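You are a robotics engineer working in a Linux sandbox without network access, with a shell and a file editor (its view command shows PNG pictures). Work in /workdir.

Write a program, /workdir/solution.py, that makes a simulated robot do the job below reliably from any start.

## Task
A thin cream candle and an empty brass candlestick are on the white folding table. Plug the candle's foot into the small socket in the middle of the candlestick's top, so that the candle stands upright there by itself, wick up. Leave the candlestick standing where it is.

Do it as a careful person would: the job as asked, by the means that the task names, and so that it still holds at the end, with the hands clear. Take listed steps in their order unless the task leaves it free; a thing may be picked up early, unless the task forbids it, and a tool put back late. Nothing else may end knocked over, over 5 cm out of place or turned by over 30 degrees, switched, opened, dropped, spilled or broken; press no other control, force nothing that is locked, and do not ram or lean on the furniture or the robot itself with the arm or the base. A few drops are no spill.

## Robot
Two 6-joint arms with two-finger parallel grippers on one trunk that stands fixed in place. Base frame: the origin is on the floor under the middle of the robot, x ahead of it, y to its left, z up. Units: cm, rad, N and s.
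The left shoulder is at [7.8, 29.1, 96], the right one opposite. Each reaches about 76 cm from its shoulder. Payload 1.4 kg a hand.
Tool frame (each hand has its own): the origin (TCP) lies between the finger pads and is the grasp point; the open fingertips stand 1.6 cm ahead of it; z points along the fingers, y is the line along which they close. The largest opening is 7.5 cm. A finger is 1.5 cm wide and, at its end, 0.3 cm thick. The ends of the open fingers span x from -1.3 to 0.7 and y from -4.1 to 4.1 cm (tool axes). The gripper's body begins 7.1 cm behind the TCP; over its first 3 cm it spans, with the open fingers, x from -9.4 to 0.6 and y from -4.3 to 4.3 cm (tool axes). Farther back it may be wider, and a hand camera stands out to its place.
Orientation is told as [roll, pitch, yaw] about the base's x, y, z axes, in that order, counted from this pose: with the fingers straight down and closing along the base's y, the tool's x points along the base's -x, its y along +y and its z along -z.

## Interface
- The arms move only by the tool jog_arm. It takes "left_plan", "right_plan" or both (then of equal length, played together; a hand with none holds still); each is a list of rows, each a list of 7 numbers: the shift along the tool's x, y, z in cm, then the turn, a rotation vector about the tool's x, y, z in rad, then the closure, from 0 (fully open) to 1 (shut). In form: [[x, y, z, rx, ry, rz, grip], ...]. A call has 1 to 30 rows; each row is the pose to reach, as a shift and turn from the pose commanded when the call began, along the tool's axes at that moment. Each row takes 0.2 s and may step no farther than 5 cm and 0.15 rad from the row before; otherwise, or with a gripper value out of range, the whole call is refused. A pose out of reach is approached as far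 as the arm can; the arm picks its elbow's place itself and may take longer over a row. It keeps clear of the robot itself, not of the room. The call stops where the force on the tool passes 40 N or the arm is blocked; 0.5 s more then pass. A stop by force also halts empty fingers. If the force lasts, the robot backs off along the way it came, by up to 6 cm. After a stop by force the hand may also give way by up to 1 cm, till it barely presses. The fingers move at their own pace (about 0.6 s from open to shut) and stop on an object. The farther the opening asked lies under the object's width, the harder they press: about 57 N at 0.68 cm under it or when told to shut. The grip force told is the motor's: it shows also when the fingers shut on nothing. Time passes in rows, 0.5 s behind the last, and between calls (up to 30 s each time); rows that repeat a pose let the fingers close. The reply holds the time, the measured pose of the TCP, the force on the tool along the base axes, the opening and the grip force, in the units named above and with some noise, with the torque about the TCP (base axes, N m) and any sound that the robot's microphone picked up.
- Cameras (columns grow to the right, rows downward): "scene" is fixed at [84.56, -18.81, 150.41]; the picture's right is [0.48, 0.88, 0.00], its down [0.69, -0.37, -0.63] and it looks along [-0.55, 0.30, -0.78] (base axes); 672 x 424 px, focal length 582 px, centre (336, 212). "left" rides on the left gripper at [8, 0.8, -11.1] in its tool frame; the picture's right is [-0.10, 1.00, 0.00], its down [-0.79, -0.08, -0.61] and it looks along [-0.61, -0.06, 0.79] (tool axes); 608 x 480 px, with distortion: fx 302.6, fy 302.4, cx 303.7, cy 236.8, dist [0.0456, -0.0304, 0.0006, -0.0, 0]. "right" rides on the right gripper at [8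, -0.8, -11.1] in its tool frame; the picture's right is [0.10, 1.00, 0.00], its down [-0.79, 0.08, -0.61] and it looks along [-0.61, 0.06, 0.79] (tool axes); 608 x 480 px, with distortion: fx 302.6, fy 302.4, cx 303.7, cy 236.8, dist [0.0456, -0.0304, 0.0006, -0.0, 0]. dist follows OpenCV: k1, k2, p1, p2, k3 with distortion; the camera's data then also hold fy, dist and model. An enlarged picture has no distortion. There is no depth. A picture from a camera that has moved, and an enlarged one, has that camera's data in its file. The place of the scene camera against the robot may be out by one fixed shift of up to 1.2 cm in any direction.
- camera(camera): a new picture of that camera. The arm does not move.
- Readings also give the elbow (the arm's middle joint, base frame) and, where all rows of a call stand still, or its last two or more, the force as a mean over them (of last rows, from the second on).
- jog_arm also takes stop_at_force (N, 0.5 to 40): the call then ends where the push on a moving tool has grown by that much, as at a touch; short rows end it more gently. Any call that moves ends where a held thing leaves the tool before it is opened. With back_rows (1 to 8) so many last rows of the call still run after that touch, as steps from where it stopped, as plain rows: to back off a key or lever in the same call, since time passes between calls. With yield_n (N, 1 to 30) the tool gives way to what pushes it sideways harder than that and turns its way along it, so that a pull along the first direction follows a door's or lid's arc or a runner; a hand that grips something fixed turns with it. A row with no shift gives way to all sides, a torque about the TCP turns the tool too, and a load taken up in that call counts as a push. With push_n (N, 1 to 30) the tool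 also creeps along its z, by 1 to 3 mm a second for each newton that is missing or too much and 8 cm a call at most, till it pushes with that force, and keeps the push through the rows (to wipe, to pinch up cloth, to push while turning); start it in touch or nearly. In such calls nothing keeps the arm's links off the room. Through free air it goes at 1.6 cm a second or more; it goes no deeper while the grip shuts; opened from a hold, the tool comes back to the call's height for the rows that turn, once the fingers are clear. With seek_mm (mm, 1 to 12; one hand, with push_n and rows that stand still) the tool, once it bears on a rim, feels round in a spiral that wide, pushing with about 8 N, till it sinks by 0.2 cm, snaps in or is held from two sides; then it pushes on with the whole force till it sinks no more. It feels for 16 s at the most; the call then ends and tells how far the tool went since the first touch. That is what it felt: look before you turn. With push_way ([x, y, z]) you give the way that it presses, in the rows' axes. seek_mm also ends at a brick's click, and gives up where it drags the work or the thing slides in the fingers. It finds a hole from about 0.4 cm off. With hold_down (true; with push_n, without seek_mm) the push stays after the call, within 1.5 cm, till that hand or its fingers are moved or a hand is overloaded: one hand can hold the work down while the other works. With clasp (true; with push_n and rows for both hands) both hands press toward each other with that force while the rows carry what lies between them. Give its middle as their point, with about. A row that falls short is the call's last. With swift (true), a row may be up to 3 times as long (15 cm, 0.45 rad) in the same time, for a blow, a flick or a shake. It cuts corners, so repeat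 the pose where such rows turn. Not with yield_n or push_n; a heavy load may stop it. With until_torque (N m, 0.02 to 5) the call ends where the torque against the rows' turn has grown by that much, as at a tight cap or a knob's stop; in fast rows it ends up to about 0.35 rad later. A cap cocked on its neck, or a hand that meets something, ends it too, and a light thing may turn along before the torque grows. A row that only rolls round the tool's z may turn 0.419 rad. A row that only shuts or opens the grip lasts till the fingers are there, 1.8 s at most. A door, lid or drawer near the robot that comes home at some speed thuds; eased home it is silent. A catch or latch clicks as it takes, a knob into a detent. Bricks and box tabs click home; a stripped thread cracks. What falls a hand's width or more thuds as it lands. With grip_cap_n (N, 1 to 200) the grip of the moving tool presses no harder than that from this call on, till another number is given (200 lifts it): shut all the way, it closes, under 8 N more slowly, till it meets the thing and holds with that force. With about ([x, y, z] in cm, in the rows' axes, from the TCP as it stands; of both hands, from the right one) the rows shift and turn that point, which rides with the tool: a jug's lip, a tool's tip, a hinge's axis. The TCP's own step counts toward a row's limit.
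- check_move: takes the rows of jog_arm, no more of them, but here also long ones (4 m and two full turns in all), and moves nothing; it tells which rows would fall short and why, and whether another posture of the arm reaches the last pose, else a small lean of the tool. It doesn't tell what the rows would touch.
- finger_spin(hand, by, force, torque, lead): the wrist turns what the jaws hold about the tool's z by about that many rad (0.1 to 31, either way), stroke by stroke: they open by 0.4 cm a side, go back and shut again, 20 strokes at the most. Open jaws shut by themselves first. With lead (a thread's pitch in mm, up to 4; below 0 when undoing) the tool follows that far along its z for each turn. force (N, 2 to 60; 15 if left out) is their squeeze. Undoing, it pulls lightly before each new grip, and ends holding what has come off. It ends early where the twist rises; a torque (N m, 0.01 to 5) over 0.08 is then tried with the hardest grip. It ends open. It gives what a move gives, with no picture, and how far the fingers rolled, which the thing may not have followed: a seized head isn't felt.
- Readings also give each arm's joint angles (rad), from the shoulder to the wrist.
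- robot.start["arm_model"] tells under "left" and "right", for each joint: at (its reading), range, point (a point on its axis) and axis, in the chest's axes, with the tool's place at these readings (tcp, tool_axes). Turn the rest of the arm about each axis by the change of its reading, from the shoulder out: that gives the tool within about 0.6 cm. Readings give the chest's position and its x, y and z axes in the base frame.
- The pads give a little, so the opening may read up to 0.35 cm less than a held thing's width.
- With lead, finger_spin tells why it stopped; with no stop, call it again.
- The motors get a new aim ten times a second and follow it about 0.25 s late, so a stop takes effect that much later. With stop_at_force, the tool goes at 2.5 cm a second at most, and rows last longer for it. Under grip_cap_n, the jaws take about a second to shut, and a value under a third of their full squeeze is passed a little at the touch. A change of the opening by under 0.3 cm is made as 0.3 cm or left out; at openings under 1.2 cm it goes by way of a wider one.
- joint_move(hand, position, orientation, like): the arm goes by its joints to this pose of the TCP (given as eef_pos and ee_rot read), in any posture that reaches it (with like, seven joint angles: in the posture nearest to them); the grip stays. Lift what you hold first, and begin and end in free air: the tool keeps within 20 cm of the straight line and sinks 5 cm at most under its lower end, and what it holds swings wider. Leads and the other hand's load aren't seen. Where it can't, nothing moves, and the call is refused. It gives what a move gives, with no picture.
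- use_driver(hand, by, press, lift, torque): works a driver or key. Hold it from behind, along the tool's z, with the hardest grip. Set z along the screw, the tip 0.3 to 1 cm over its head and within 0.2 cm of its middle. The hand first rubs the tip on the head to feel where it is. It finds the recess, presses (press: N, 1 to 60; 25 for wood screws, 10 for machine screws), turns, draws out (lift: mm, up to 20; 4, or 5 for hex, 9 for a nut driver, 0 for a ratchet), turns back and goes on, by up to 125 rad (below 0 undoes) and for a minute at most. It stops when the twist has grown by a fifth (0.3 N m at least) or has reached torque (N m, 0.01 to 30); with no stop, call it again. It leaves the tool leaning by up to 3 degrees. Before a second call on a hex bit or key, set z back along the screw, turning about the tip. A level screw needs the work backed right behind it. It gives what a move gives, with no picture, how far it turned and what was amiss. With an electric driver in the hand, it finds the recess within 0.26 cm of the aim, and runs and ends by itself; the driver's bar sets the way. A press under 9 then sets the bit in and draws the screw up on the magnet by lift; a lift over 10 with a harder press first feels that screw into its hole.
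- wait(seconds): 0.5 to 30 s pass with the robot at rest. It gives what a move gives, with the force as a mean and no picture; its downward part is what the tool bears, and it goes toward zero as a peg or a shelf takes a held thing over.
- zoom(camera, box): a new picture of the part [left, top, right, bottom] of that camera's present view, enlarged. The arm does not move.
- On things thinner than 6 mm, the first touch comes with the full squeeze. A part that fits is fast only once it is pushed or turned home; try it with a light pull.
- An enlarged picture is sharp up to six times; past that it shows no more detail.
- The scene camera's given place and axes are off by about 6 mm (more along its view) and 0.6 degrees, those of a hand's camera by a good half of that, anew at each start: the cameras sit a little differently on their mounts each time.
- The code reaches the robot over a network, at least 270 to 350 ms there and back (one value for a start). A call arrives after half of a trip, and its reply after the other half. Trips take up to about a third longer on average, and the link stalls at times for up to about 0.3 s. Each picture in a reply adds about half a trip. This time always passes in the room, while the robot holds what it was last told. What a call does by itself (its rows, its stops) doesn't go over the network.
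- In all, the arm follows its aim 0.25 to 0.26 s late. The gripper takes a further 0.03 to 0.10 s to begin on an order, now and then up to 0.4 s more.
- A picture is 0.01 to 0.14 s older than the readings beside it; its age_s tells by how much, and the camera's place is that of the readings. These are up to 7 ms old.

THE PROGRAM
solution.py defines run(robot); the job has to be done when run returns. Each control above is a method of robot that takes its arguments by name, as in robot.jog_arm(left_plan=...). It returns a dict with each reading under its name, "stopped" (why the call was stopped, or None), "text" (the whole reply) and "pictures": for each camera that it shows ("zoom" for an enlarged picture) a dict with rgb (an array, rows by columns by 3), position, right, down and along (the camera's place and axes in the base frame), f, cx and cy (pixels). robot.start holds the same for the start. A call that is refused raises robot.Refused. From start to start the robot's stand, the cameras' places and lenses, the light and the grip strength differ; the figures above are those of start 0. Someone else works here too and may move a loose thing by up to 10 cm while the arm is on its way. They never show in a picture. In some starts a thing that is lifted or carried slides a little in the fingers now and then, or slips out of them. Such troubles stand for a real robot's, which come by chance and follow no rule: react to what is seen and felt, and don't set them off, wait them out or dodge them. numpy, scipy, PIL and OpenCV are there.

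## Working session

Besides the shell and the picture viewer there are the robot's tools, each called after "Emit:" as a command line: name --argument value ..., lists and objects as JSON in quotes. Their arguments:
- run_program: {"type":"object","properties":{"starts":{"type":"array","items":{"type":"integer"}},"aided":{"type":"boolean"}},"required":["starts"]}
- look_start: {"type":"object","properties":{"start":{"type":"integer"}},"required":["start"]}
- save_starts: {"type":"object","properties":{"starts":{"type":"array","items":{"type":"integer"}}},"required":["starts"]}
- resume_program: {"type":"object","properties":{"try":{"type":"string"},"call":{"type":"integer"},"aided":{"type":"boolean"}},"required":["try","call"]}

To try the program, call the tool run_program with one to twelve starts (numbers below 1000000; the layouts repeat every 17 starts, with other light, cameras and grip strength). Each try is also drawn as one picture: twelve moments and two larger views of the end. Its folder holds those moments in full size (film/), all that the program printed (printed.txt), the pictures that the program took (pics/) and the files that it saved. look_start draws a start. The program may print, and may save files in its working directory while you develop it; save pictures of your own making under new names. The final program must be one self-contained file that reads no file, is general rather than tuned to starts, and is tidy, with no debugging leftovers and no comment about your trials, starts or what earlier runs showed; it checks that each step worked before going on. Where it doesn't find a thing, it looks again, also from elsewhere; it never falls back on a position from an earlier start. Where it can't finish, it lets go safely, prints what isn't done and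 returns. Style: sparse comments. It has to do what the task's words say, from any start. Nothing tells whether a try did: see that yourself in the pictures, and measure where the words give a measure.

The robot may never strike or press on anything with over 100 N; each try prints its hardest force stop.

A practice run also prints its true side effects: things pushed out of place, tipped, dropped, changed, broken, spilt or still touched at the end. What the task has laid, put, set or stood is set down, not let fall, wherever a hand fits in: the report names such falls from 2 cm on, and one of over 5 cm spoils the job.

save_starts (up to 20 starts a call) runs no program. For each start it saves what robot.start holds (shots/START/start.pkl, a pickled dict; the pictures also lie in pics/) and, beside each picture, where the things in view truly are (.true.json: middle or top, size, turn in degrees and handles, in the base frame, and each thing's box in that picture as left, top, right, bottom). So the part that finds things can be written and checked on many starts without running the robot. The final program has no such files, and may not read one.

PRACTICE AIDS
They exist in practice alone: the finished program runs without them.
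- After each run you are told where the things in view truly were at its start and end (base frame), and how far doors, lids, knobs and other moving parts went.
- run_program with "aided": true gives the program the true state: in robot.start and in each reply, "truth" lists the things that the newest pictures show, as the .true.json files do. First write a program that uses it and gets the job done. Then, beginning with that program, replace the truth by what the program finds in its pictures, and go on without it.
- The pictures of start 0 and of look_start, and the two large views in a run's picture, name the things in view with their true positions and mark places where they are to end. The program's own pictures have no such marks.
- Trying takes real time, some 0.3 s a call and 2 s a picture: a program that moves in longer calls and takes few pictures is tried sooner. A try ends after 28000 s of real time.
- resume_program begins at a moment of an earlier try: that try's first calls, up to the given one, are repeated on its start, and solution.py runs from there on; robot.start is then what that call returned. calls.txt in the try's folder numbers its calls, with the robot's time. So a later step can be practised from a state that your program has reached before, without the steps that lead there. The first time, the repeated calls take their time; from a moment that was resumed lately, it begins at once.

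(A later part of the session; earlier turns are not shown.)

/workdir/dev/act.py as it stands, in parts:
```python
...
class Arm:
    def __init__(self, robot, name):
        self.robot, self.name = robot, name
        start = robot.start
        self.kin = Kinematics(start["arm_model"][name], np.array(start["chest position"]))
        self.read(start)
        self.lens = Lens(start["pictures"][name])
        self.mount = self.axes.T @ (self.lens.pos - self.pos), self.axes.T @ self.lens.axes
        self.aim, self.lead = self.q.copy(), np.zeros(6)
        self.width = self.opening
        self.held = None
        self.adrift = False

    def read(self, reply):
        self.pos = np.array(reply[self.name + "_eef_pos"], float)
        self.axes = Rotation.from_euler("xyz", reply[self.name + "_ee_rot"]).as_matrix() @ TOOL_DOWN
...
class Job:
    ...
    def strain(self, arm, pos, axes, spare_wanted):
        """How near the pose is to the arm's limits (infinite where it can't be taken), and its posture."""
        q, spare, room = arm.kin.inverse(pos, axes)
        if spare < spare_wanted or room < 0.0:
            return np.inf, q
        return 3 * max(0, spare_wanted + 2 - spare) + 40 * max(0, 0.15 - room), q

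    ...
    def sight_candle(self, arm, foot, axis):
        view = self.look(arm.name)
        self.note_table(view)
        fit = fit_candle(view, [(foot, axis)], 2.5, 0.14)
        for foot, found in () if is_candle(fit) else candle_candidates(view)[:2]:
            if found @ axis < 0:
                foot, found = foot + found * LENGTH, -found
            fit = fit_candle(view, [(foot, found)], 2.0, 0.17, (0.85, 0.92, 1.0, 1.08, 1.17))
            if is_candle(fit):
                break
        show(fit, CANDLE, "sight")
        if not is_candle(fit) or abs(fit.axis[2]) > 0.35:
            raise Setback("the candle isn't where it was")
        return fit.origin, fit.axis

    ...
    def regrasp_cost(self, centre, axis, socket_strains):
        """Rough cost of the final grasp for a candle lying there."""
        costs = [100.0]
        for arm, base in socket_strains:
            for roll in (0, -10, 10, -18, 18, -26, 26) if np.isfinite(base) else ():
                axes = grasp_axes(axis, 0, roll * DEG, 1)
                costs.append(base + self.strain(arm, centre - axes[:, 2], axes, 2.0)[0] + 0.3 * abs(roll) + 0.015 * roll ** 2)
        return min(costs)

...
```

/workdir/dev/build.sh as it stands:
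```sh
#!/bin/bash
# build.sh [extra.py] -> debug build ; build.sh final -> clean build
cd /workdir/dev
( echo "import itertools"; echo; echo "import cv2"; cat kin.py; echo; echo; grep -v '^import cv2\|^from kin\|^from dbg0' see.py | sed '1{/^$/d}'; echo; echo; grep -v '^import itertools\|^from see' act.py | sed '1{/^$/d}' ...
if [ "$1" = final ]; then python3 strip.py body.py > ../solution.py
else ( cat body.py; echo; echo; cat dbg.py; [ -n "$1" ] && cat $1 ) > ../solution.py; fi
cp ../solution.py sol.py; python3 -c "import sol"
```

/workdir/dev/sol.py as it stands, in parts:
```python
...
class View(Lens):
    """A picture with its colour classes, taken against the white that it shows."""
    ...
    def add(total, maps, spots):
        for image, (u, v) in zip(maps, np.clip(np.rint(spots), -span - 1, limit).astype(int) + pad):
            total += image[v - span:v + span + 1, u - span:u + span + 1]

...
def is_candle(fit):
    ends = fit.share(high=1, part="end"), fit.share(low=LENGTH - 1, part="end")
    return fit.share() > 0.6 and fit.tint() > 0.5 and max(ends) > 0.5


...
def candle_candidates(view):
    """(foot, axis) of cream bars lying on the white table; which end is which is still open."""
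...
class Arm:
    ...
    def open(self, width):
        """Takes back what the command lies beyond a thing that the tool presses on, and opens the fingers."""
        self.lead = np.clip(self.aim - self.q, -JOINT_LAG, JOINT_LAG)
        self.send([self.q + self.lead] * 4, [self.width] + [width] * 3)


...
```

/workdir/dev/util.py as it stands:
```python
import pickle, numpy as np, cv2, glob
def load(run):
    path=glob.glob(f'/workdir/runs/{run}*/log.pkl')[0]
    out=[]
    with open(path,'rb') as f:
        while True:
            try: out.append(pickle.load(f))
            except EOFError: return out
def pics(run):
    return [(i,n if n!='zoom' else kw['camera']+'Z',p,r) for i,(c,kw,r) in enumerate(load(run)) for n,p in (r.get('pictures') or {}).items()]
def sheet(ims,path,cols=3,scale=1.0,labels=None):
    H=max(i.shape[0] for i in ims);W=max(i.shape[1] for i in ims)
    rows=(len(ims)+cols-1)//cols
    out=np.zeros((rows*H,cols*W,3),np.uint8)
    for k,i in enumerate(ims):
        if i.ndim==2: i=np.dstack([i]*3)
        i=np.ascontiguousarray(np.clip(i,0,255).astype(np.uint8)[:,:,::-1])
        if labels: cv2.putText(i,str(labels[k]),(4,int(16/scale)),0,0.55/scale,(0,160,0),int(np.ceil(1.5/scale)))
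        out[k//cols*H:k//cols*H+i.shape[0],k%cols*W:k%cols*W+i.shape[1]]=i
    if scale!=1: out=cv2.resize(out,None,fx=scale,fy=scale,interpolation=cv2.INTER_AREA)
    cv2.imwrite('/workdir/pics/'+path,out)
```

```bash
cd /workdir/runs; head -24 025_start61/trace.txt | cut -c1-170; cat ../dev/fits.py
```

```text
[2 0.0]       fit find stick scene s0.44 t0.76 cup1.00 [71.79  7.5  91.59] [-0.69  0.15 57.29]
[3 0.0]       fit find stick scene s0.56 t0.76 cup1.00 [71.72  7.56 91.41] [-0.46  0.22 57.29]
[4 0.0]       fit find candle scene s1.00 t1.00 low1.00 top1.00 e0.0/1.0 [ 65.3  -11.02  78.7 ] [-0.36 57.29 -0.32]
[4 0.0] survey [71.56  7.66 90.7 ] ([64.86 -1.48 77.  ] [ 0.01 -1.    0.  ] True)
[4 0.0] grasp True right 34.11
[4 0.0] travel left [ 35.65  25.45 103.  ] 6.67 0 (4.50 4.50)
[5 6.3] travel right [61.01 -5.81 85.71] 4.77 0 (4.50 4.50)
[7 11.5]       fit find stick scene s0.57 t0.75 cup1.00 [71.69  7.58 91.32] [-0.29  0.21 57.29]
[8 11.5]       fit sight candle right s0.01 t0.53 low0.05 top0.00 e0.4/0.2 [66.37 -1.38 75.64] [ -4.64 -57.08  -1.73]
[8 11.5] SETBACK the candle isn't where it was
[8 11.5] travel right [ 35.65 -25.45 103.  ] 4.86 0 (4.50 4.50)
[11 19.6]       fit find stick scene s0.56 t0.75 cup1.00 [71.68  7.59 91.31] [-0.28  0.2  57.29]
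[12 19.6]       fit find candle scene s1.00 t1.00 low1.00 top1.00 e0.0/0.9 [ 65.29 -11.02  78.67] [-0.25 57.3  -0.09]
[12 19.6] survey [71.54  7.68 90.7 ] ([64.86 -1.48 77.  ] [ 0. -1.  0.] True)
[12 19.6] grasp True right 34.08
[12 19.6] travel right [61.01 -5.8  85.71] 4.77 0 (4.50 4.50)
[14 27.8]       fit find stick scene s0.51 t0.75 cup1.00 [71.76  7.53 91.51] [-0.64  0.2  57.29]
[15 27.8]       fit sight candle right s0.00 t0.28 low0.00 top0.00 e0.7/0.1 [66.43 -1.22 76.02] [ -5.42 -56.88  -4.31]
[15 27.8] SETBACK the candle isn't where it was
[15 27.8] travel right [ 35.65 -25.45 103.  ] 4.91 0 (4.50 4.50)
[18 35.8]       fit find stick scene s0.54 t0.75 cup1.00 [71.7   7.57 91.36] [-0.37  0.2  57.29]
[19 35.8]       fit find candle scene s1.00 t1.00 low1.00 top1.00 e0.0/1.0 [ 65.29 -11.02  78.67] [-0.31 57.29 -0.21]
[19 35.8] survey [71.55  7.67 90.7 ] ([64.86 -1.48 77.  ] [ 0.01 -1.    0.  ] True)
[19 35.8] grasp True right 34.09
import sys
from util import *
run=sys.argv[1]; want=[int(a) for a in sys.argv[2:]]
F=[]
with open(glob.glob(f'/workdir/runs/{run}*/fits.pkl')[0],'rb') as f:
    while True:
        try: F.append(pickle.load(f))
        except EOFError: break
P={i:(n,p) for i,n,p,r in pics(run)}
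ims=[];lab=[]
for i in want:
    n,p=P[i]; im=p['rgb'].copy()
    for k,text,uv in F:
        if max(j for j in P if j<=k)==i:
            for u in uv: cv2.circle(im,tuple(int(round(x)) for x in np.clip(u,-9999,9999)),1,(255,0,0) if 'candle' in text else (0,0,255),-1)
    ims.append(im); lab.append(f'{i} {n}')
sheet(ims,'a.png',cols=min(4,len(ims)),scale=.62 if len(ims)>2 else 1,labels=lab)
```

```bash
cd /workdir/dev; cat > t_61.py <<'E'
from act import *
from util import *
P={i:p for i,n,p,r in pics('025_start61')}
v=View(P[8])
print(candle_candidates(v))
sheet([P[8]['rgb'],v.cream*255,128+v.warmth*1000,v.pale*255],'a.png',2)
E
python3 t_61.py
```

```text
[(array([ 42.12540432, -26.96353995,  77.        ]), array([0.34202014, 0.93969262, 0.        ])), (array([ 64.5 , -10.75,  77.  ]), array([6.123234e-17, 1.000000e+00, 0.000000e+00])), (array([ 55.375     , -17.11362067,  77.        ]), array([0.5      , 0.8660254, 0.       ]))]
```

View /workdir/pics/a.png

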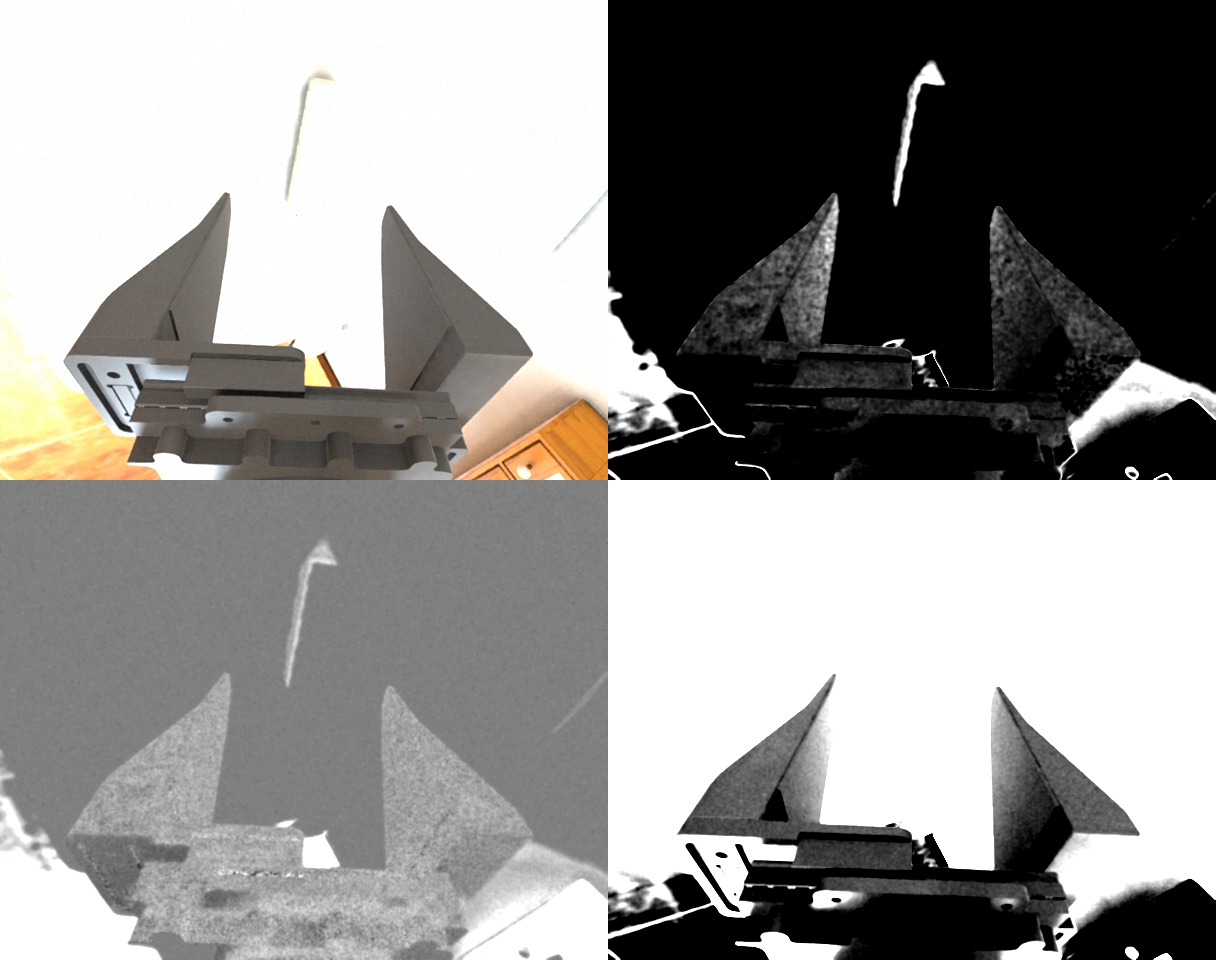

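```bash
cd /workdir/dev; cat > t_exp.py <<'E'
from util import *
import glob,os
seen=set()
for d in sorted(glob.glob('/workdir/runs/0[12][0-9]_*'))[::-1]:
    n=os.path.basename(d); st=n.split('_')[1]
    if st in seen or not os.path.exists(d+'/log.pkl'): continue
    try: P=pics(n+'/../'+n) if 0 else None
    except Exception: pass
    out=[]
    with open(d+'/log.pkl','rb') as f:
        while True:
            try: out.append(pickle.load(f))
            except Exception: break
    R=[(i,r['pictures']['right']['rgb']) for i,(c,kw,r) in enumerate(out) if 'right' in (r.get('pictures') or {})]
    L=[(i,r['pictures']['left']['rgb']) for i,(c,kw,r) in enumerate(out) if 'left' in (r.get('pictures') or {})]
    if len(R)<3: continue
    seen.add(st)
    S=out[0][2]['pictures']['scene']['rgb']
    print(st.ljust(8),'R0 mean %3d'%R[0][1].mean(),'table',[int(np.median(im[20:150,200:400])) for i,im in R[1:6]],'L0 %3d'%L[0][1].mean(),[int(np.median(im[20:150,200:400])) for i,im in L[1:4]],'S',int(np.percentile(S,90)), np.round(out[0][2]['right_eef_pos']))
E
python3 t_exp.py | sort -k6 | cut -c1-130
```

```text
start44  R0 mean  82 table [130, 132, 123, 138, 140] L0 108 [] S 183 [ 26. -46. 103.]
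start38  R0 mean 100 table [146, 129, 135, 140, 147] L0 124 [] S 195 [ 25. -10. 103.]
start5   R0 mean 102 table [154, 154, 127, 152] L0 104 [] S 186 [ 26.  -9. 103.]
start25  R0 mean 115 table [164, 166, 158, 181, 184] L0 123 [] S 175 [ 25. -12. 103.]
start51  R0 mean 112 table [165, 148, 135, 174, 158] L0 109 [] S 202 [ 30. -15. 103.]
start29  R0 mean 113 table [165, 168, 163, 176, 180] L0 114 [196] S 183 [ 26. -10. 103.]
start6   R0 mean  98 table [170, 155, 154, 168] L0 103 [] S 194 [ 26. -10. 103.]
start20  R0 mean 108 table [171, 158, 144, 160] L0 132 [] S 200 [ 39. -30.  88.]
start34  R0 mean 113 table [171, 158, 160, 166, 167] L0 125 [] S 169 [ 26. -46. 103.]
start58  R0 mean 121 table [172, 181, 174, 150, 166] L0 118 [] S 198 [ 40. -30.  88.]
start59  R0 mean 121 table [173, 156, 152, 166, 175] L0 124 [191] S 197 [ 25. -11. 103.]
start36  R0 mean  95 table [173, 161, 165, 163] L0 112 [176, 188, 174] S 188 [ 25. -10. 103.]
start55  R0 mean 117 table [174, 156, 149, 172, 190] L0 106 [178] S 202 [ 26. -46. 103.]
start3   R0 mean 115 table [174, 182, 177, 178] L0 123 [] S 211 [ 25. -11. 103.]
start47  R0 mean 113 table [176, 152, 155, 163, 162] L0 129 [] S 180 [ 39. -30.  88.]
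start24  R0 mean 109 table [176, 154, 151, 137, 162] L0 121 [] S 204 [ 26. -10. 103.]
start42  R0 mean 110 table [177, 160, 170, 196, 193] L0 133 [] S 197 [ 25. -11. 103.]
start35  R0 mean 118 table [177, 177, 171, 158, 181] L0 112 [] S 209 [ 26.  -8. 103.]
start19  R0 mean 112 table [177, 181, 161, 159, 170] L0 117 [] S 183 [ 30. -15. 103.]
start31  R0 mean 121 table [178, 171, 172, 181, 178] L0 120 [] S 158 [ 30. -15. 103.]
start22  R0 mean 123 table [178, 184, 169, 151, 172] L0 130 [] S 225 [ 25. -12. 103.]
start41  R0 mean 115 table [179, 177, 160, 178, 201] L0 112 [] S 218 [ 26.  -9. 103.]
start53  R0 mean  90 table [179, 179, 158, 143, 164] L0 104 [182, 191, 169] S 166 [ 26. -10. 103.]
start16  R0 mean 105 table [180, 168, 155, 170, 159] L0 112 [] S 195 [ 25. -11. 103.]
start39  R0 mean 125 table [180, 169, 157, 183, 184] L0 122 [] S 226 [ 25. -12. 103.]
start37  R0 mean 108 table [181, 166, 161, 143, 169] L0 115 [] S 228 [ 26. -10. 103.]
start43  R0 mean 110 table [182, 165, 141, 164, 175] L0 124 [] S 178 [ 26.  -8. 103.]
start32  R0 mean 118 table [182, 172, 159, 189, 192] L0 124 [] S 208 [ 26.  -9. 103.]
start27  R0 mean 119 table [182, 191, 179, 193, 213] L0 101 [166, 167, 159] S 191 [ 26. -46. 103.]
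start14  R0 mean 104 table [183, 155, 137, 149, 165] L0 120 [175, 158, 173] S 181 [ 25. -10. 103.]
start45  R0 mean 129 table [184, 198, 180, 184, 179] L0 131 [] S 205 [ 40. -30.  88.]
start63  R0 mean 107 table [185, 174, 147, 155, 175] L0 103 [175, 179, 171] S 221 [ 26.  -9. 103.]
start56  R0 mean 113 table [186, 163, 150, 172, 182] L0 105 [178] S 217 [ 25. -11. 103.]
start7   R0 mean 135 table [186, 172, 161, 189] L0 132 [] S 211 [ 25. -10. 103.]
start57  R0 mean 114 table [187, 150, 143, 176, 186] L0 115 [189] S 199 [ 26.  -9. 103.]
start26  R0 mean 128 table [188, 166, 172, 157, 176] L0 126 [] S 194 [ 25. -11. 103.]
start52  R0 mean 128 table [188, 177, 164, 176, 194] L0 130 [] S 203 [ 29. -15. 103.]
start54  R0 mean 111 table [188, 179, 180, 158, 176] L0 125 [] S 223 [ 25. -11. 103.]
start30  R0 mean 119 table [189, 163, 162, 166, 176] L0 119 [] S 200 [ 39. -30.  88.]
start64  R0 mean 107 table [189, 171, 153, 154, 174] L0 113 [180, 174, 180] S 193 [ 25. -10. 103.]
start33  R0 mean 103 table [189, 177, 160, 175, 181] L0 120 [] S 169 [ 26.  -8. 103.]
start2   R0 mean 107 table [190, 170, 143, 150, 167] L0 125 [] S 217 [ 25. -11. 103.]
start48  R0 mean  98 table [190, 176, 164, 157, 179] L0 112 [] S 182 [ 26. -46. 102.]
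start12  R0 mean 117 table [191, 179, 154, 174] L0 116 [] S 174 [ 25. -11. 103.]
start50  R0 mean 113 table [192, 188, 169, 156, 186] L0 122 [] S 210 [ 25. -10. 103.]
start9   R0 mean 124 table [193, 178, 168, 154, 164] L0  97 [] S 200 [ 26.  -8. 103.]
start60  R0 mean 105 table [193, 185, 165, 154, 157] L0 125 [] S 215 [ 25. -10. 103.]
start23  R0 mean 109 table [193, 194, 173, 207] L0 105 [167, 181, 163] S 196 [ 25. -10. 103.]
start62  R0 mean 116 table [194, 195, 166, 166, 186] L0 105 [177, 165, 159] S 189 [ 26.  -9. 103.]
start4   R0 mean 135 table [196, 163, 171, 192, 217] L0 129 [] S 199 [ 30. -14. 103.]
start8   R0 mean 110 table [196, 184, 161, 179] L0 144 [] S 209 [ 26. -46. 102.]
start15  R0 mean 110 table [197, 167, 157, 163, 171] L0 111 [] S 197 [ 40. -30.  88.]
start13  R0 mean 123 table [201, 178, 170, 170, 175] L0  99 [] S 193 [ 39. -30.  88.]
start65  R0 mean 114 table [201, 198, 180, 166, 187] L0  94 [] S 206 [ 30. -15. 103.]
start46  R0 mean 125 table [203, 181, 185, 199] L0  99 [161, 153, 151] S 186 [ 26. -46. 102.]
start49  R0 mean 129 table [203, 203, 197, 179, 191] L0 121 [] S 182 [ 40. -30.  88.]
start28  R0 mean 110 table [207, 178, 175, 174, 180] L0 118 [] S 198 [ 40. -30.  88.]
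start21  R0 mean 125 table [211, 179, 181, 176, 184] L0 112 [] S 195 [ 25. -11. 103.]
start61  R0 mean 185 table [255, 255, 255, 255, 255] L0 122 [] S 170 [ 30. -16. 103.]
```

Emit:
save_starts --starts '[1000,1001,1002,1003,1004,1005,1006,1007,1008,1009,1010,1011,1012,1013,1014,1015,1016,1017,1018,1019]'

```text
shots/1000: start.pkl, pics/000_scene.true.json, pics/000_right.true.json, pics/000_left.true.json
shots/1001: start.pkl, pics/000_scene.true.json, pics/000_right.true.json, pics/000_left.true.json
shots/1002: start.pkl, pics/000_scene.true.json, pics/000_right.true.json, pics/000_left.true.json
shots/1003: start.pkl, pics/000_scene.true.json, pics/000_right.true.json, pics/000_left.true.json
shots/1004: start.pkl, pics/000_scene.true.json, pics/000_right.true.json, pics/000_left.true.json
shots/1005: start.pkl, pics/000_scene.true.json, pics/000_right.true.json, pics/000_left.true.json
shots/1006: start.pkl, pics/000_scene.true.json, pics/000_right.true.json, pics/000_left.true.json
shots/1007: start.pkl, pics/000_scene.true.json, pics/000_right.true.json, pics/000_left.true.json
shots/1008: start.pkl, pics/000_scene.true.json, pics/000_right.true.json, pics/000_left.true.json
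shots/1009: start.pkl, pics/000_scene.true.json, pics/000_right.true.json, pics/000_left.true.json
shots/1010: start.pkl, pics/000_scene.true.json, pics/000_right.true.json, pics/000_left.true.json
shots/1011: start.pkl, pics/000_scene.true.json, pics/000_right.true.json, pics/000_left.true.json
shots/1012: start.pkl, pics/000_scene.true.json, pics/000_right.true.json, pics/000_left.true.json
shots/1013: start.pkl, pics/000_scene.true.json, pics/000_right.true.json, pics/000_left.true.json
shots/1014: start.pkl, pics/000_scene.true.json, pics/000_right.true.json, pics/000_left.true.json
shots/1015: start.pkl, pics/000_scene.true.json, pics/000_right.true.json, pics/000_left.true.json
shots/1016: start.pkl, pics/000_scene.true.json, pics/000_right.true.json, pics/000_left.true.json
shots/1017: start.pkl, pics/000_scene.true.json, pics/000_right.true.json, pics/000_left.true.json
shots/1018: start.pkl, pics/000_scene.true.json, pics/000_right.true.json, pics/000_left.true.json
shots/1019: start.pkl, pics/000_scene.true.json, pics/000_right.true.json, pics/000_left.true.json
```

Emit:
save_starts --starts '[1020,1021,1022,1023,1024,1025,1026,1027,1028,1029,1030,1031,1032,1033,1034,1035,1036,1037,1038,1039]'

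```text
shots/1020: start.pkl, pics/000_scene.true.json, pics/000_right.true.json, pics/000_left.true.json
shots/1021: start.pkl, pics/000_scene.true.json, pics/000_right.true.json, pics/000_left.true.json
shots/1022: start.pkl, pics/000_scene.true.json, pics/000_right.true.json, pics/000_left.true.json
shots/1023: start.pkl, pics/000_scene.true.json, pics/000_right.true.json, pics/000_left.true.json
shots/1024: start.pkl, pics/000_scene.true.json, pics/000_right.true.json, pics/000_left.true.json
shots/1025: start.pkl, pics/000_scene.true.json, pics/000_right.true.json, pics/000_left.true.json
shots/1026: start.pkl, pics/000_scene.true.json, pics/000_right.true.json, pics/000_left.true.json
shots/1027: start.pkl, pics/000_scene.true.json, pics/000_right.true.json, pics/000_left.true.json
shots/1028: start.pkl, pics/000_scene.true.json, pics/000_right.true.json, pics/000_left.true.json
shots/1029: start.pkl, pics/000_scene.true.json, pics/000_right.true.json, pics/000_left.true.json
shots/1030: start.pkl, pics/000_scene.true.json, pics/000_right.true.json, pics/000_left.true.json
shots/1031: start.pkl, pics/000_scene.true.json, pics/000_right.true.json, pics/000_left.true.json
shots/1032: start.pkl, pics/000_scene.true.json, pics/000_right.true.json, pics/000_left.true.json
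shots/1033: start.pkl, pics/000_scene.true.json, pics/000_right.true.json, pics/000_left.true.json
shots/1034: start.pkl, pics/000_scene.true.json, pics/000_right.true.json, pics/000_left.true.json
shots/1035: start.pkl, pics/000_scene.true.json, pics/000_right.true.json, pics/000_left.true.json
shots/1036: start.pkl, pics/000_scene.true.json, pics/000_right.true.json, pics/000_left.true.json
shots/1037: start.pkl, pics/000_scene.true.json, pics/000_right.true.json, pics/000_left.true.json
shots/1038: start.pkl, pics/000_scene.true.json, pics/000_right.true.json, pics/000_left.true.json
shots/1039: start.pkl, pics/000_scene.true.json, pics/000_right.true.json, pics/000_left.true.json
```

Emit:
save_starts --starts '[1040,1041,1042,1043,1044,1045,1046,1047,1048,1049,1050,1051,1052,1053,1054,1055,1056,1057,1058,1059]'

```text
shots/1040: start.pkl, pics/000_scene.true.json, pics/000_right.true.json, pics/000_left.true.json
shots/1041: start.pkl, pics/000_scene.true.json, pics/000_right.true.json, pics/000_left.true.json
shots/1042: start.pkl, pics/000_scene.true.json, pics/000_right.true.json, pics/000_left.true.json
shots/1043: start.pkl, pics/000_scene.true.json, pics/000_right.true.json, pics/000_left.true.json
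shots/1044: start.pkl, pics/000_scene.true.json, pics/000_right.true.json, pics/000_left.true.json
shots/1045: start.pkl, pics/000_scene.true.json, pics/000_right.true.json, pics/000_left.true.json
shots/1046: start.pkl, pics/000_scene.true.json, pics/000_right.true.json, pics/000_left.true.json
shots/1047: start.pkl, pics/000_scene.true.json, pics/000_right.true.json, pics/000_left.true.json
shots/1048: start.pkl, pics/000_scene.true.json, pics/000_right.true.json, pics/000_left.true.json
shots/1049: start.pkl, pics/000_scene.true.json, pics/000_right.true.json, pics/000_left.true.json
shots/1050: start.pkl, pics/000_scene.true.json, pics/000_right.true.json, pics/000_left.true.json
shots/1051: start.pkl, pics/000_scene.true.json, pics/000_right.true.json, pics/000_left.true.json
shots/1052: start.pkl, pics/000_scene.true.json, pics/000_right.true.json, pics/000_left.true.json
shots/1053: start.pkl, pics/000_scene.true.json, pics/000_right.true.json, pics/000_left.true.json
shots/1054: start.pkl, pics/000_scene.true.json, pics/000_right.true.json, pics/000_left.true.json
shots/1055: start.pkl, pics/000_scene.true.json, pics/000_right.true.json, pics/000_left.true.json
shots/1056: start.pkl, pics/000_scene.true.json, pics/000_right.true.json, pics/000_left.true.json
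shots/1057: start.pkl, pics/000_scene.true.json, pics/000_right.true.json, pics/000_left.true.json
shots/1058: start.pkl, pics/000_scene.true.json, pics/000_right.true.json, pics/000_left.true.json
shots/1059: start.pkl, pics/000_scene.true.json, pics/000_right.true.json, pics/000_left.true.json
```

Emit:
save_starts --starts '[1060,1061,1062,1063,1064,1065,1066,1067,1068,1069,1070,1071,1072,1073,1074,1075,1076,1077,1078,1079]'

```text
shots/1060: start.pkl, pics/000_scene.true.json, pics/000_right.true.json, pics/000_left.true.json
shots/1061: start.pkl, pics/000_scene.true.json, pics/000_right.true.json, pics/000_left.true.json
shots/1062: start.pkl, pics/000_scene.true.json, pics/000_right.true.json, pics/000_left.true.json
shots/1063: start.pkl, pics/000_scene.true.json, pics/000_right.true.json, pics/000_left.true.json
shots/1064: start.pkl, pics/000_scene.true.json, pics/000_right.true.json, pics/000_left.true.json
shots/1065: start.pkl, pics/000_scene.true.json, pics/000_right.true.json, pics/000_left.true.json
shots/1066: start.pkl, pics/000_scene.true.json, pics/000_right.true.json, pics/000_left.true.json
shots/1067: start.pkl, pics/000_scene.true.json, pics/000_right.true.json, pics/000_left.true.json
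shots/1068: start.pkl, pics/000_scene.true.json, pics/000_right.true.json, pics/000_left.true.json
shots/1069: start.pkl, pics/000_scene.true.json, pics/000_right.true.json, pics/000_left.true.json
shots/1070: start.pkl, pics/000_scene.true.json, pics/000_right.true.json, pics/000_left.true.json
shots/1071: start.pkl, pics/000_scene.true.json, pics/000_right.true.json, pics/000_left.true.json
shots/1072: start.pkl, pics/000_scene.true.json, pics/000_right.true.json, pics/000_left.true.json
shots/1073: start.pkl, pics/000_scene.true.json, pics/000_right.true.json, pics/000_left.true.json
shots/1074: start.pkl, pics/000_scene.true.json, pics/000_right.true.json, pics/000_left.true.json
shots/1075: start.pkl, pics/000_scene.true.json, pics/000_right.true.json, pics/000_left.true.json
shots/1076: start.pkl, pics/000_scene.true.json, pics/000_right.true.json, pics/000_left.true.json
shots/1077: start.pkl, pics/000_scene.true.json, pics/000_right.true.json, pics/000_left.true.json
shots/1078: start.pkl, pics/000_scene.true.json, pics/000_right.true.json, pics/000_left.true.json
shots/1079: start.pkl, pics/000_scene.true.json, pics/000_right.true.json, pics/000_left.true.json
```

Emit:
save_starts --starts '[1080,1081,1082,1083,1084,1085,1086,1087,1088,1089,1090,1091,1092,1093,1094,1095,1096,1097,1098,1099]'

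```text
shots/1080: start.pkl, pics/000_scene.true.json, pics/000_right.true.json, pics/000_left.true.json
shots/1081: start.pkl, pics/000_scene.true.json, pics/000_right.true.json, pics/000_left.true.json
shots/1082: start.pkl, pics/000_scene.true.json, pics/000_right.true.json, pics/000_left.true.json
shots/1083: start.pkl, pics/000_scene.true.json, pics/000_right.true.json, pics/000_left.true.json
shots/1084: start.pkl, pics/000_scene.true.json, pics/000_right.true.json, pics/000_left.true.json
shots/1085: start.pkl, pics/000_scene.true.json, pics/000_right.true.json, pics/000_left.true.json
shots/1086: start.pkl, pics/000_scene.true.json, pics/000_right.true.json, pics/000_left.true.json
shots/1087: start.pkl, pics/000_scene.true.json, pics/000_right.true.json, pics/000_left.true.json
shots/1088: start.pkl, pics/000_scene.true.json, pics/000_right.true.json, pics/000_left.true.json
shots/1089: start.pkl, pics/000_scene.true.json, pics/000_right.true.json, pics/000_left.true.json
shots/1090: start.pkl, pics/000_scene.true.json, pics/000_right.true.json, pics/000_left.true.json
shots/1091: start.pkl, pics/000_scene.true.json, pics/000_right.true.json, pics/000_left.true.json
shots/1092: start.pkl, pics/000_scene.true.json, pics/000_right.true.json, pics/000_left.true.json
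shots/1093: start.pkl, pics/000_scene.true.json, pics/000_right.true.json, pics/000_left.true.json
shots/1094: start.pkl, pics/000_scene.true.json, pics/000_right.true.json, pics/000_left.true.json
shots/1095: start.pkl, pics/000_scene.true.json, pics/000_right.true.json, pics/000_left.true.json
shots/1096: start.pkl, pics/000_scene.true.json, pics/000_right.true.json, pics/000_left.true.json
shots/1097: start.pkl, pics/000_scene.true.json, pics/000_right.true.json, pics/000_left.true.json
shots/1098: start.pkl, pics/000_scene.true.json, pics/000_right.true.json, pics/000_left.true.json
shots/1099: start.pkl, pics/000_scene.true.json, pics/000_right.true.json, pics/000_left.true.json
```

```bash
cd /workdir/dev; cat > t_exp2.py <<'E'
from util import *
import glob,os
rows=[]
for f in sorted(glob.glob('/workdir/shots/*/start.pkl')):
    s=pickle.load(open(f,'rb')); r=[int(f.split('/')[-2])]
    for c in ('scene','right','left'):
        im=s['pictures'][c]['rgb']; r+=[im.mean(),100*(im.min(2)>=250).mean()]
    rows.append(r)
a=np.array(rows); print(len(a))
for k,c in enumerate(('scene','right','left')):
    m=a[:,1+2*k]; o=np.argsort(m); print(c,np.percentile(m,[5,50,95]).round(),'low',[(int(a[i,0]),int(m[i])) for i in o[:4]],'high',[(int(a[i,0]),int(m[i]),int(a[i,2+2*k])) for i in o[-6:]])
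P=pics('025_start61')
sheet([p['rgb'] for i,n,p,r in P if i==0]+[p['rgb'] for i,n,p,r in P if n=='right'][2:5],'a.png',3,0.6)
E
python3 t_exp2.py
```

```text
117
scene [113. 129. 145.] low [(1096, 103), (12, 103), (1032, 105), (14, 110)] high [(1051, 150, 0), (1024, 153, 0), (1048, 154, 0), (1076, 157, 0), (1084, 167, 1), (1058, 169, 1)]
right [ 94. 113. 135.] low [(1026, 88), (1077, 91), (1053, 92), (1005, 93)] high [(7, 135, 0), (4, 135, 0), (1066, 135, 0), (1007, 145, 0), (1028, 148, 0), (1071, 151, 9)]
left [ 99. 117. 136.] low [(1068, 88), (1077, 91), (1064, 96), (1093, 96)] high [(1086, 137, 0), (0, 138, 0), (1076, 140, 0), (1006, 141, 0), (8, 144, 0), (1098, 159, 13)]
```

View /workdir/pics/a.png

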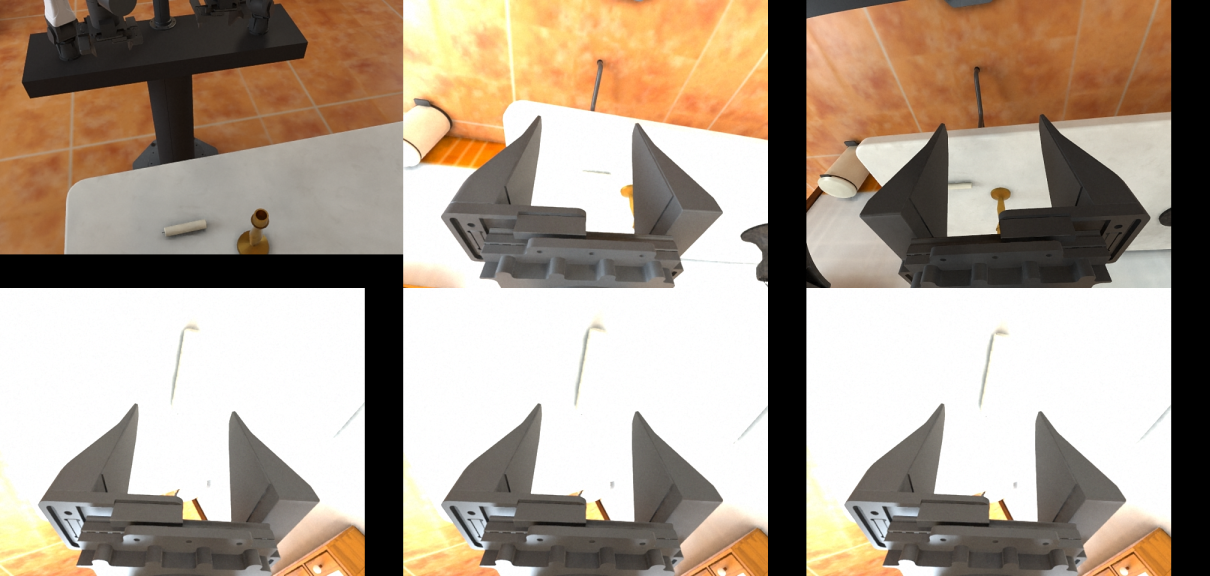

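```bash
cd /workdir/dev; python3 - <<'E'
s=open('act.py').read()
def rep(a,b):
    global s
    assert s.count(a)==1,(s.count(a),a)
    s=s.replace(a,b)
rep("""        self.adrift = False

    def read(self""","""        self.adrift = False
        self.missed_looks = 0

    def read(self""")
rep('''        """How near the pose is to the arm's limits (infinite where it can't be taken), and its posture."""''',
    '''        """Cost of a pose near the arm's limits or for a hand that sees poorly (infinite out of reach), and the posture."""''')
rep("+ 40 * max(0, 0.15 - room), q","+ 40 * max(0, 0.15 - room) + 6 * arm.missed_looks ** 2, q")
rep("""        if not is_candle(fit) or abs(fit.axis[2]) > 0.35:
""","""        if not is_candle(fit) or abs(fit.axis[2]) > 0.35:
            arm.missed_looks += 1
""")
rep("        costs = [100.0]\n","        costs = [150.0]\n")
open('act.py','w').write(s)
E
./build.sh
```

```text
(no output)
```

Emit:
run_program --starts '[61,1071,1098,1058,1084]' --aided true

```text
start 61: the program ran to its end; ended at 247 s after 153 calls; force stops 0; side effects: none; picture: runs/031_start61/film.png
truly, at the start (base frame, cm): wax candle middle [65.0, -5.8, 77.0], turned 0.0 degrees; brass candlestick middle [72.0, 8.0, 83.3], turned 0.0 degrees
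truly, at the end (base frame, cm): wax candle middle [71.9, 8.0, 93.3], turned 28.0 degrees; brass candlestick middle [71.9, 8.0, 83.3], turned 0.0 degrees
Trying again: the candle isn't where it was
Trying again: the candle isn't where it was
Trying again: the candle isn't where it was
Done: the candle stands in the candlestick.

start 1071: the program ran to its end; ended at 145 s after 104 calls; force stops 0; side effects: none; picture: runs/031_start1071/film.png
truly, at the start (base frame, cm): wax candle middle [55.0, -5.8, 77.0], turned 0.0 degrees; brass candlestick middle [62.0, 8.0, 83.3], turned 0.0 degrees
truly, at the end (base frame, cm): wax candle middle [62.0, 8.0, 93.3], turned 106.0 degrees; brass candlestick middle [62.0, 8.0, 83.3], turned 0.0 degrees
Trying again: the candle isn't where it was
Done: the candle stands in the candlestick.

start 1098: the program ran to its end; ended at 117 s after 87 calls; force stops 0; side effects: none; picture: runs/031_start1098/film.png
truly, at the start (base frame, cm): wax candle middle [65.0, -5.8, 77.0], turned 0.0 degrees; brass candlestick middle [72.0, 8.0, 83.3], turned 0.0 degrees
truly, at the end (base frame, cm): wax candle middle [71.9, 8.0, 93.3], turned 73.0 degrees; brass candlestick middle [72.0, 8.0, 83.3], turned 0.0 degrees
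Done: the candle stands in the candlestick.

start 1058: the program ran to its end; ended at 134 s after 101 calls; force stops 0; side effects: none; picture: runs/031_start1058/film.png
truly, at the start (base frame, cm): wax candle middle [55.0, -5.8, 77.0], turned 0.0 degrees; brass candlestick middle [62.0, 8.0, 83.3], turned 0.0 degrees
truly, at the end (base frame, cm): wax candle middle [62.0, 8.0, 93.3], turned 126.0 degrees; brass candlestick middle [62.0, 8.0, 83.3], turned 0.0 degrees
Done: the candle stands in the candlestick.

start 1084: the program ran to its end; ended at 122 s after 91 calls; force stops 0; side effects: none; picture: runs/031_start1084/film.png
truly, at the start (base frame, cm): wax candle middle [60.0, -0.8, 77.0], turned 0.0 degrees; brass candlestick middle [67.0, 13.0, 83.3], turned 0.0 degrees
truly, at the end (base frame, cm): wax candle middle [67.0, 13.0, 93.3], turned 41.0 degrees; brass candlestick middle [67.0, 13.0, 83.3], turned 0.0 degrees
Done: the candle stands in the candlestick.
```

```bash
cd /workdir/dev; (echo 'MODES=["drop"]'; cat xd.py) > xd2.py; ./build.sh xd2.py
```

```text
(no output)
```

Emit:
run_program --starts '[66,67,68,69,70,71,72,73,74,75]' --aided true

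```text
start 66: the program ran to its end; ended at 303 s after 215 calls; force stops 0; side effects: none; picture: runs/032_start66/film.png
truly, at the start (base frame, cm): wax candle middle [60.0, -0.8, 77.0], turned 0.0 degrees; brass candlestick middle [67.0, 13.0, 83.3], turned 0.0 degrees
truly, at the end (base frame, cm): wax candle middle [66.9, 13.0, 93.3], turned -51.0 degrees; brass candlestick middle [66.9, 13.0, 83.3], turned 0.0 degrees
mode drop [-3.97  3.76  0.  ]
drop at 21 30
Trying again: the candle slipped out of the fingers
Trying again: can't see the candle over the socket
Done: the candle stands in the candlestick.

start 67: the program ran to its end; ended at 245 s after 158 calls; force stops 0; side effects: none; picture: runs/032_start67/film.png
truly, at the start (base frame, cm): wax candle middle [60.0, -0.8, 77.0], turned 0.0 degrees; brass candlestick middle [67.0, 13.0, 83.3], turned 0.0 degrees
truly, at the end (base frame, cm): wax candle middle [66.9, 13.0, 93.3], turned -85.0 degrees; brass candlestick middle [67.0, 13.0, 83.3], turned 0.0 degrees
mode drop [ 7.2  -1.58  0.  ]
drop at 10 30
Trying again: the candle slipped out of the fingers
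Done: the candle stands in the candlestick.

start 68: the program ran to its end; ended at 202 s after 132 calls; force stops 0; side effects: none; picture: runs/032_start68/film.png
truly, at the start (base frame, cm): wax candle middle [55.0, -5.8, 77.0], turned 0.0 degrees; brass candlestick middle [62.0, 8.0, 83.3], turned 0.0 degrees
truly, at the end (base frame, cm): wax candle middle [62.0, 8.0, 93.3], turned 28.0 degrees; brass candlestick middle [62.0, 8.0, 83.3], turned 0.0 degrees
mode drop [ 6.56 -4.97  0.  ]
drop at 29 32
Trying again: the candle slipped out of the fingers
Trying again: can't see the candle in the fingers
Done: the candle stands in the candlestick.

start 69: the program ran to its end; ended at 233 s after 148 calls; force stops 0; side effects: none; picture: runs/032_start69/film.png
truly, at the start (base frame, cm): wax candle middle [60.0, -5.8, 77.0], turned 0.0 degrees; brass candlestick middle [67.0, 8.0, 83.3], turned 0.0 degrees
truly, at the end (base frame, cm): wax candle middle [66.9, 8.1, 93.3], turned -171.0 degrees; brass candlestick middle [66.9, 8.1, 83.3], turned 0.0 degrees
mode drop [-0.04 -9.08  0.  ]
drop at 9 30
Trying again: the candle slipped out of the fingers
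Done: the candle stands in the candlestick.

start 70: the program ran to its end; ended at 65 s after 38 calls; force stops 0; side effects: candle was dropped, not set down; picture: runs/032_start70/film.png
truly, at the start (base frame, cm): wax candle middle [65.0, -5.8, 77.0], turned 0.0 degrees; brass candlestick middle [72.0, 8.0, 83.3], turned 0.0 degrees
truly, at the end (base frame, cm): wax candle middle [71.5, 2.9, 77.0], turned -127.0 degrees; brass candlestick middle [72.0, 8.0, 83.3], turned 0.0 degrees
mode drop [ 5.7  -3.57  0.  ]
drop at 12 29
Trying again: the candle slipped out of the fingers
Not done, the candle isn't plugged into the candlestick: the candle lies where no hand can take it

start 71: the program ran to its end; ended at 273 s after 183 calls; force stops 0; side effects: none; picture: runs/032_start71/film.png
truly, at the start (base frame, cm): wax candle middle [60.0, -0.8, 77.0], turned 0.0 degrees; brass candlestick middle [67.0, 13.0, 83.3], turned 0.0 degrees
truly, at the end (base frame, cm): wax candle middle [67.9, 13.1, 93.3], turned -74.0 degrees; brass candlestick middle [67.9, 13.1, 83.3], turned 3.0 degrees
mode drop [1.18 9.28 0.  ]
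drop at 20 30
Trying again: the candle slipped out of the fingers
Done: the candle stands in the candlestick.

start 72: the program ran to its end; ended at 177 s after 133 calls; force stops 0; side effects: candle on the floor; candle was dropped, not set down; picture: runs/032_start72/film.png
truly, at the start (base frame, cm): wax candle middle [55.0, -5.8, 77.0], turned 0.0 degrees; brass candlestick middle [62.0, 8.0, 83.3], turned 0.0 degrees
truly, at the end (base frame, cm): brass candlestick middle [62.0, 8.0, 83.3], turned 0.0 degrees
mode drop [-7.43 -1.9   0.  ]
drop at 26 32
Trying again: the candle slipped out of the fingers
Not done, the candle isn't plugged into the candlestick: can't find the candle on the table

start 73: the program ran to its end; ended at 83 s after 53 calls; force stops 0; side effects: candle was dropped, not set down; picture: runs/032_start73/film.png
truly, at the start (base frame, cm): wax candle middle [60.0, -5.8, 77.0], turned 0.0 degrees; brass candlestick middle [67.0, 8.0, 83.3], turned 0.0 degrees
truly, at the end (base frame, cm): wax candle middle [69.2, -28.5, 77.0], turned 94.0 degrees; brass candlestick middle [67.0, 8.0, 83.3], turned 0.0 degrees
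mode drop [-1.72 -8.8   0.  ]
drop at 24 30
Trying again: the candle slipped out of the fingers
Not done, the candle isn't plugged into the candlestick: the candle lies where no hand can take it

start 74: the program ran to its end; ended at 139 s after 86 calls; force stops 0; side effects: candle was dropped, not set down; picture: runs/032_start74/film.png
truly, at the start (base frame, cm): wax candle middle [65.0, -5.8, 77.0], turned 0.0 degrees; brass candlestick middle [72.0, 8.0, 83.3], turned 0.0 degrees
truly, at the end (base frame, cm): wax candle middle [72.9, 2.3, 77.0], turned -116.0 degrees; brass candlestick middle [72.0, 8.0, 83.3], turned 0.0 degrees
mode drop [ 7.09 -6.18  0.  ]
Trying again: this hold doesn't serve for the socket
drop at 21 34
Trying again: the candle slipped out of the fingers
Not done, the candle isn't plugged into the candlestick: the candle lies where no hand can take it

start 75: the program ran to its end; ended at 206 s after 142 calls; force stops 0; side effects: candle was dropped, not set down; picture: runs/032_start75/film.png
truly, at the start (base frame, cm): wax candle middle [60.0, -0.8, 77.0], turned 0.0 degrees; brass candlestick middle [67.0, 13.0, 83.3], turned 0.0 degrees
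truly, at the end (base frame, cm): wax candle middle [61.8, 9.6, 80.8], turned 72.0 degrees; brass candlestick middle [67.0, 13.0, 83.3], turned 0.0 degrees
mode drop [-8.81  2.4   0.  ]
drop at 28 30
Trying again: the candle slipped out of the fingers
Not done, the candle isn't plugged into the candlestick: can't find the candle on the table
```

```bash
cd /workdir/dev; ls; cat build.sh; cat strip.py; wc -l kin.py see.py act.py dbg.py
```

```text
act.py
act_v1.py
act_v2.py
act_v3.py
act_v4.py
body.py
build.sh
cal1.pkl
cal1.py
cal2.py
chain.py
dbg.py
dbg0.py
e1.py
e2.py
e3.py
ecommon.py
fits.py
kin.py
lag.py
lag2.py
logw.py
picks.py
pk.sh
res.sh
see.py
see_v1.py
sol.py
stair.sh
strip.py
t_38.py
t_61.py
t_cov.py
t_exp.py
t_exp2.py
t_gap.py
t_kin.py
t_lean.py
t_p2.py
t_paths.py
t_plan.py
t_reach.py
t_see.py
t_see2.py
t_watch.py
tau.py
util.py
vis0.py
x1.py
x2.py
x3.py
x4.py
x5.py
x6.py
x7.py
x8.py
x9.py
xd.py
xd1.py
xd2.py
xp.py
#!/bin/bash
# build.sh [extra.py] -> debug build ; build.sh final -> clean build
cd /workdir/dev
( echo "import itertools"; echo; echo "import cv2"; cat kin.py; echo; echo; grep -v '^import cv2\|^from kin\|^from dbg0' see.py | sed '1{/^$/d}'; echo; echo; grep -v '^import itertools\|^from see' act.py | sed '1{/^$/d}' ) > body.py
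if [ "$1" = final ]; then python3 strip.py body.py > ../solution.py
else ( cat body.py; echo; echo; cat dbg.py; [ -n "$1" ] && cat $1 ) > ../solution.py; fi
cp ../solution.py sol.py; python3 -c "import sol"
import re, sys
out = []
for line in open(sys.argv[1]):
    if re.match(r"\s*(trace|show|peek)\(", line) or "Logged(robot)" in line:
        continue
    out.append(line)
text = "".join(out)
text = text.replace("        for s in sightings:\n        if not", "        if not")
sys.stdout.write(text)
   91 kin.py
  381 see.py
  945 act.py
   58 dbg.py
 1475 total
```

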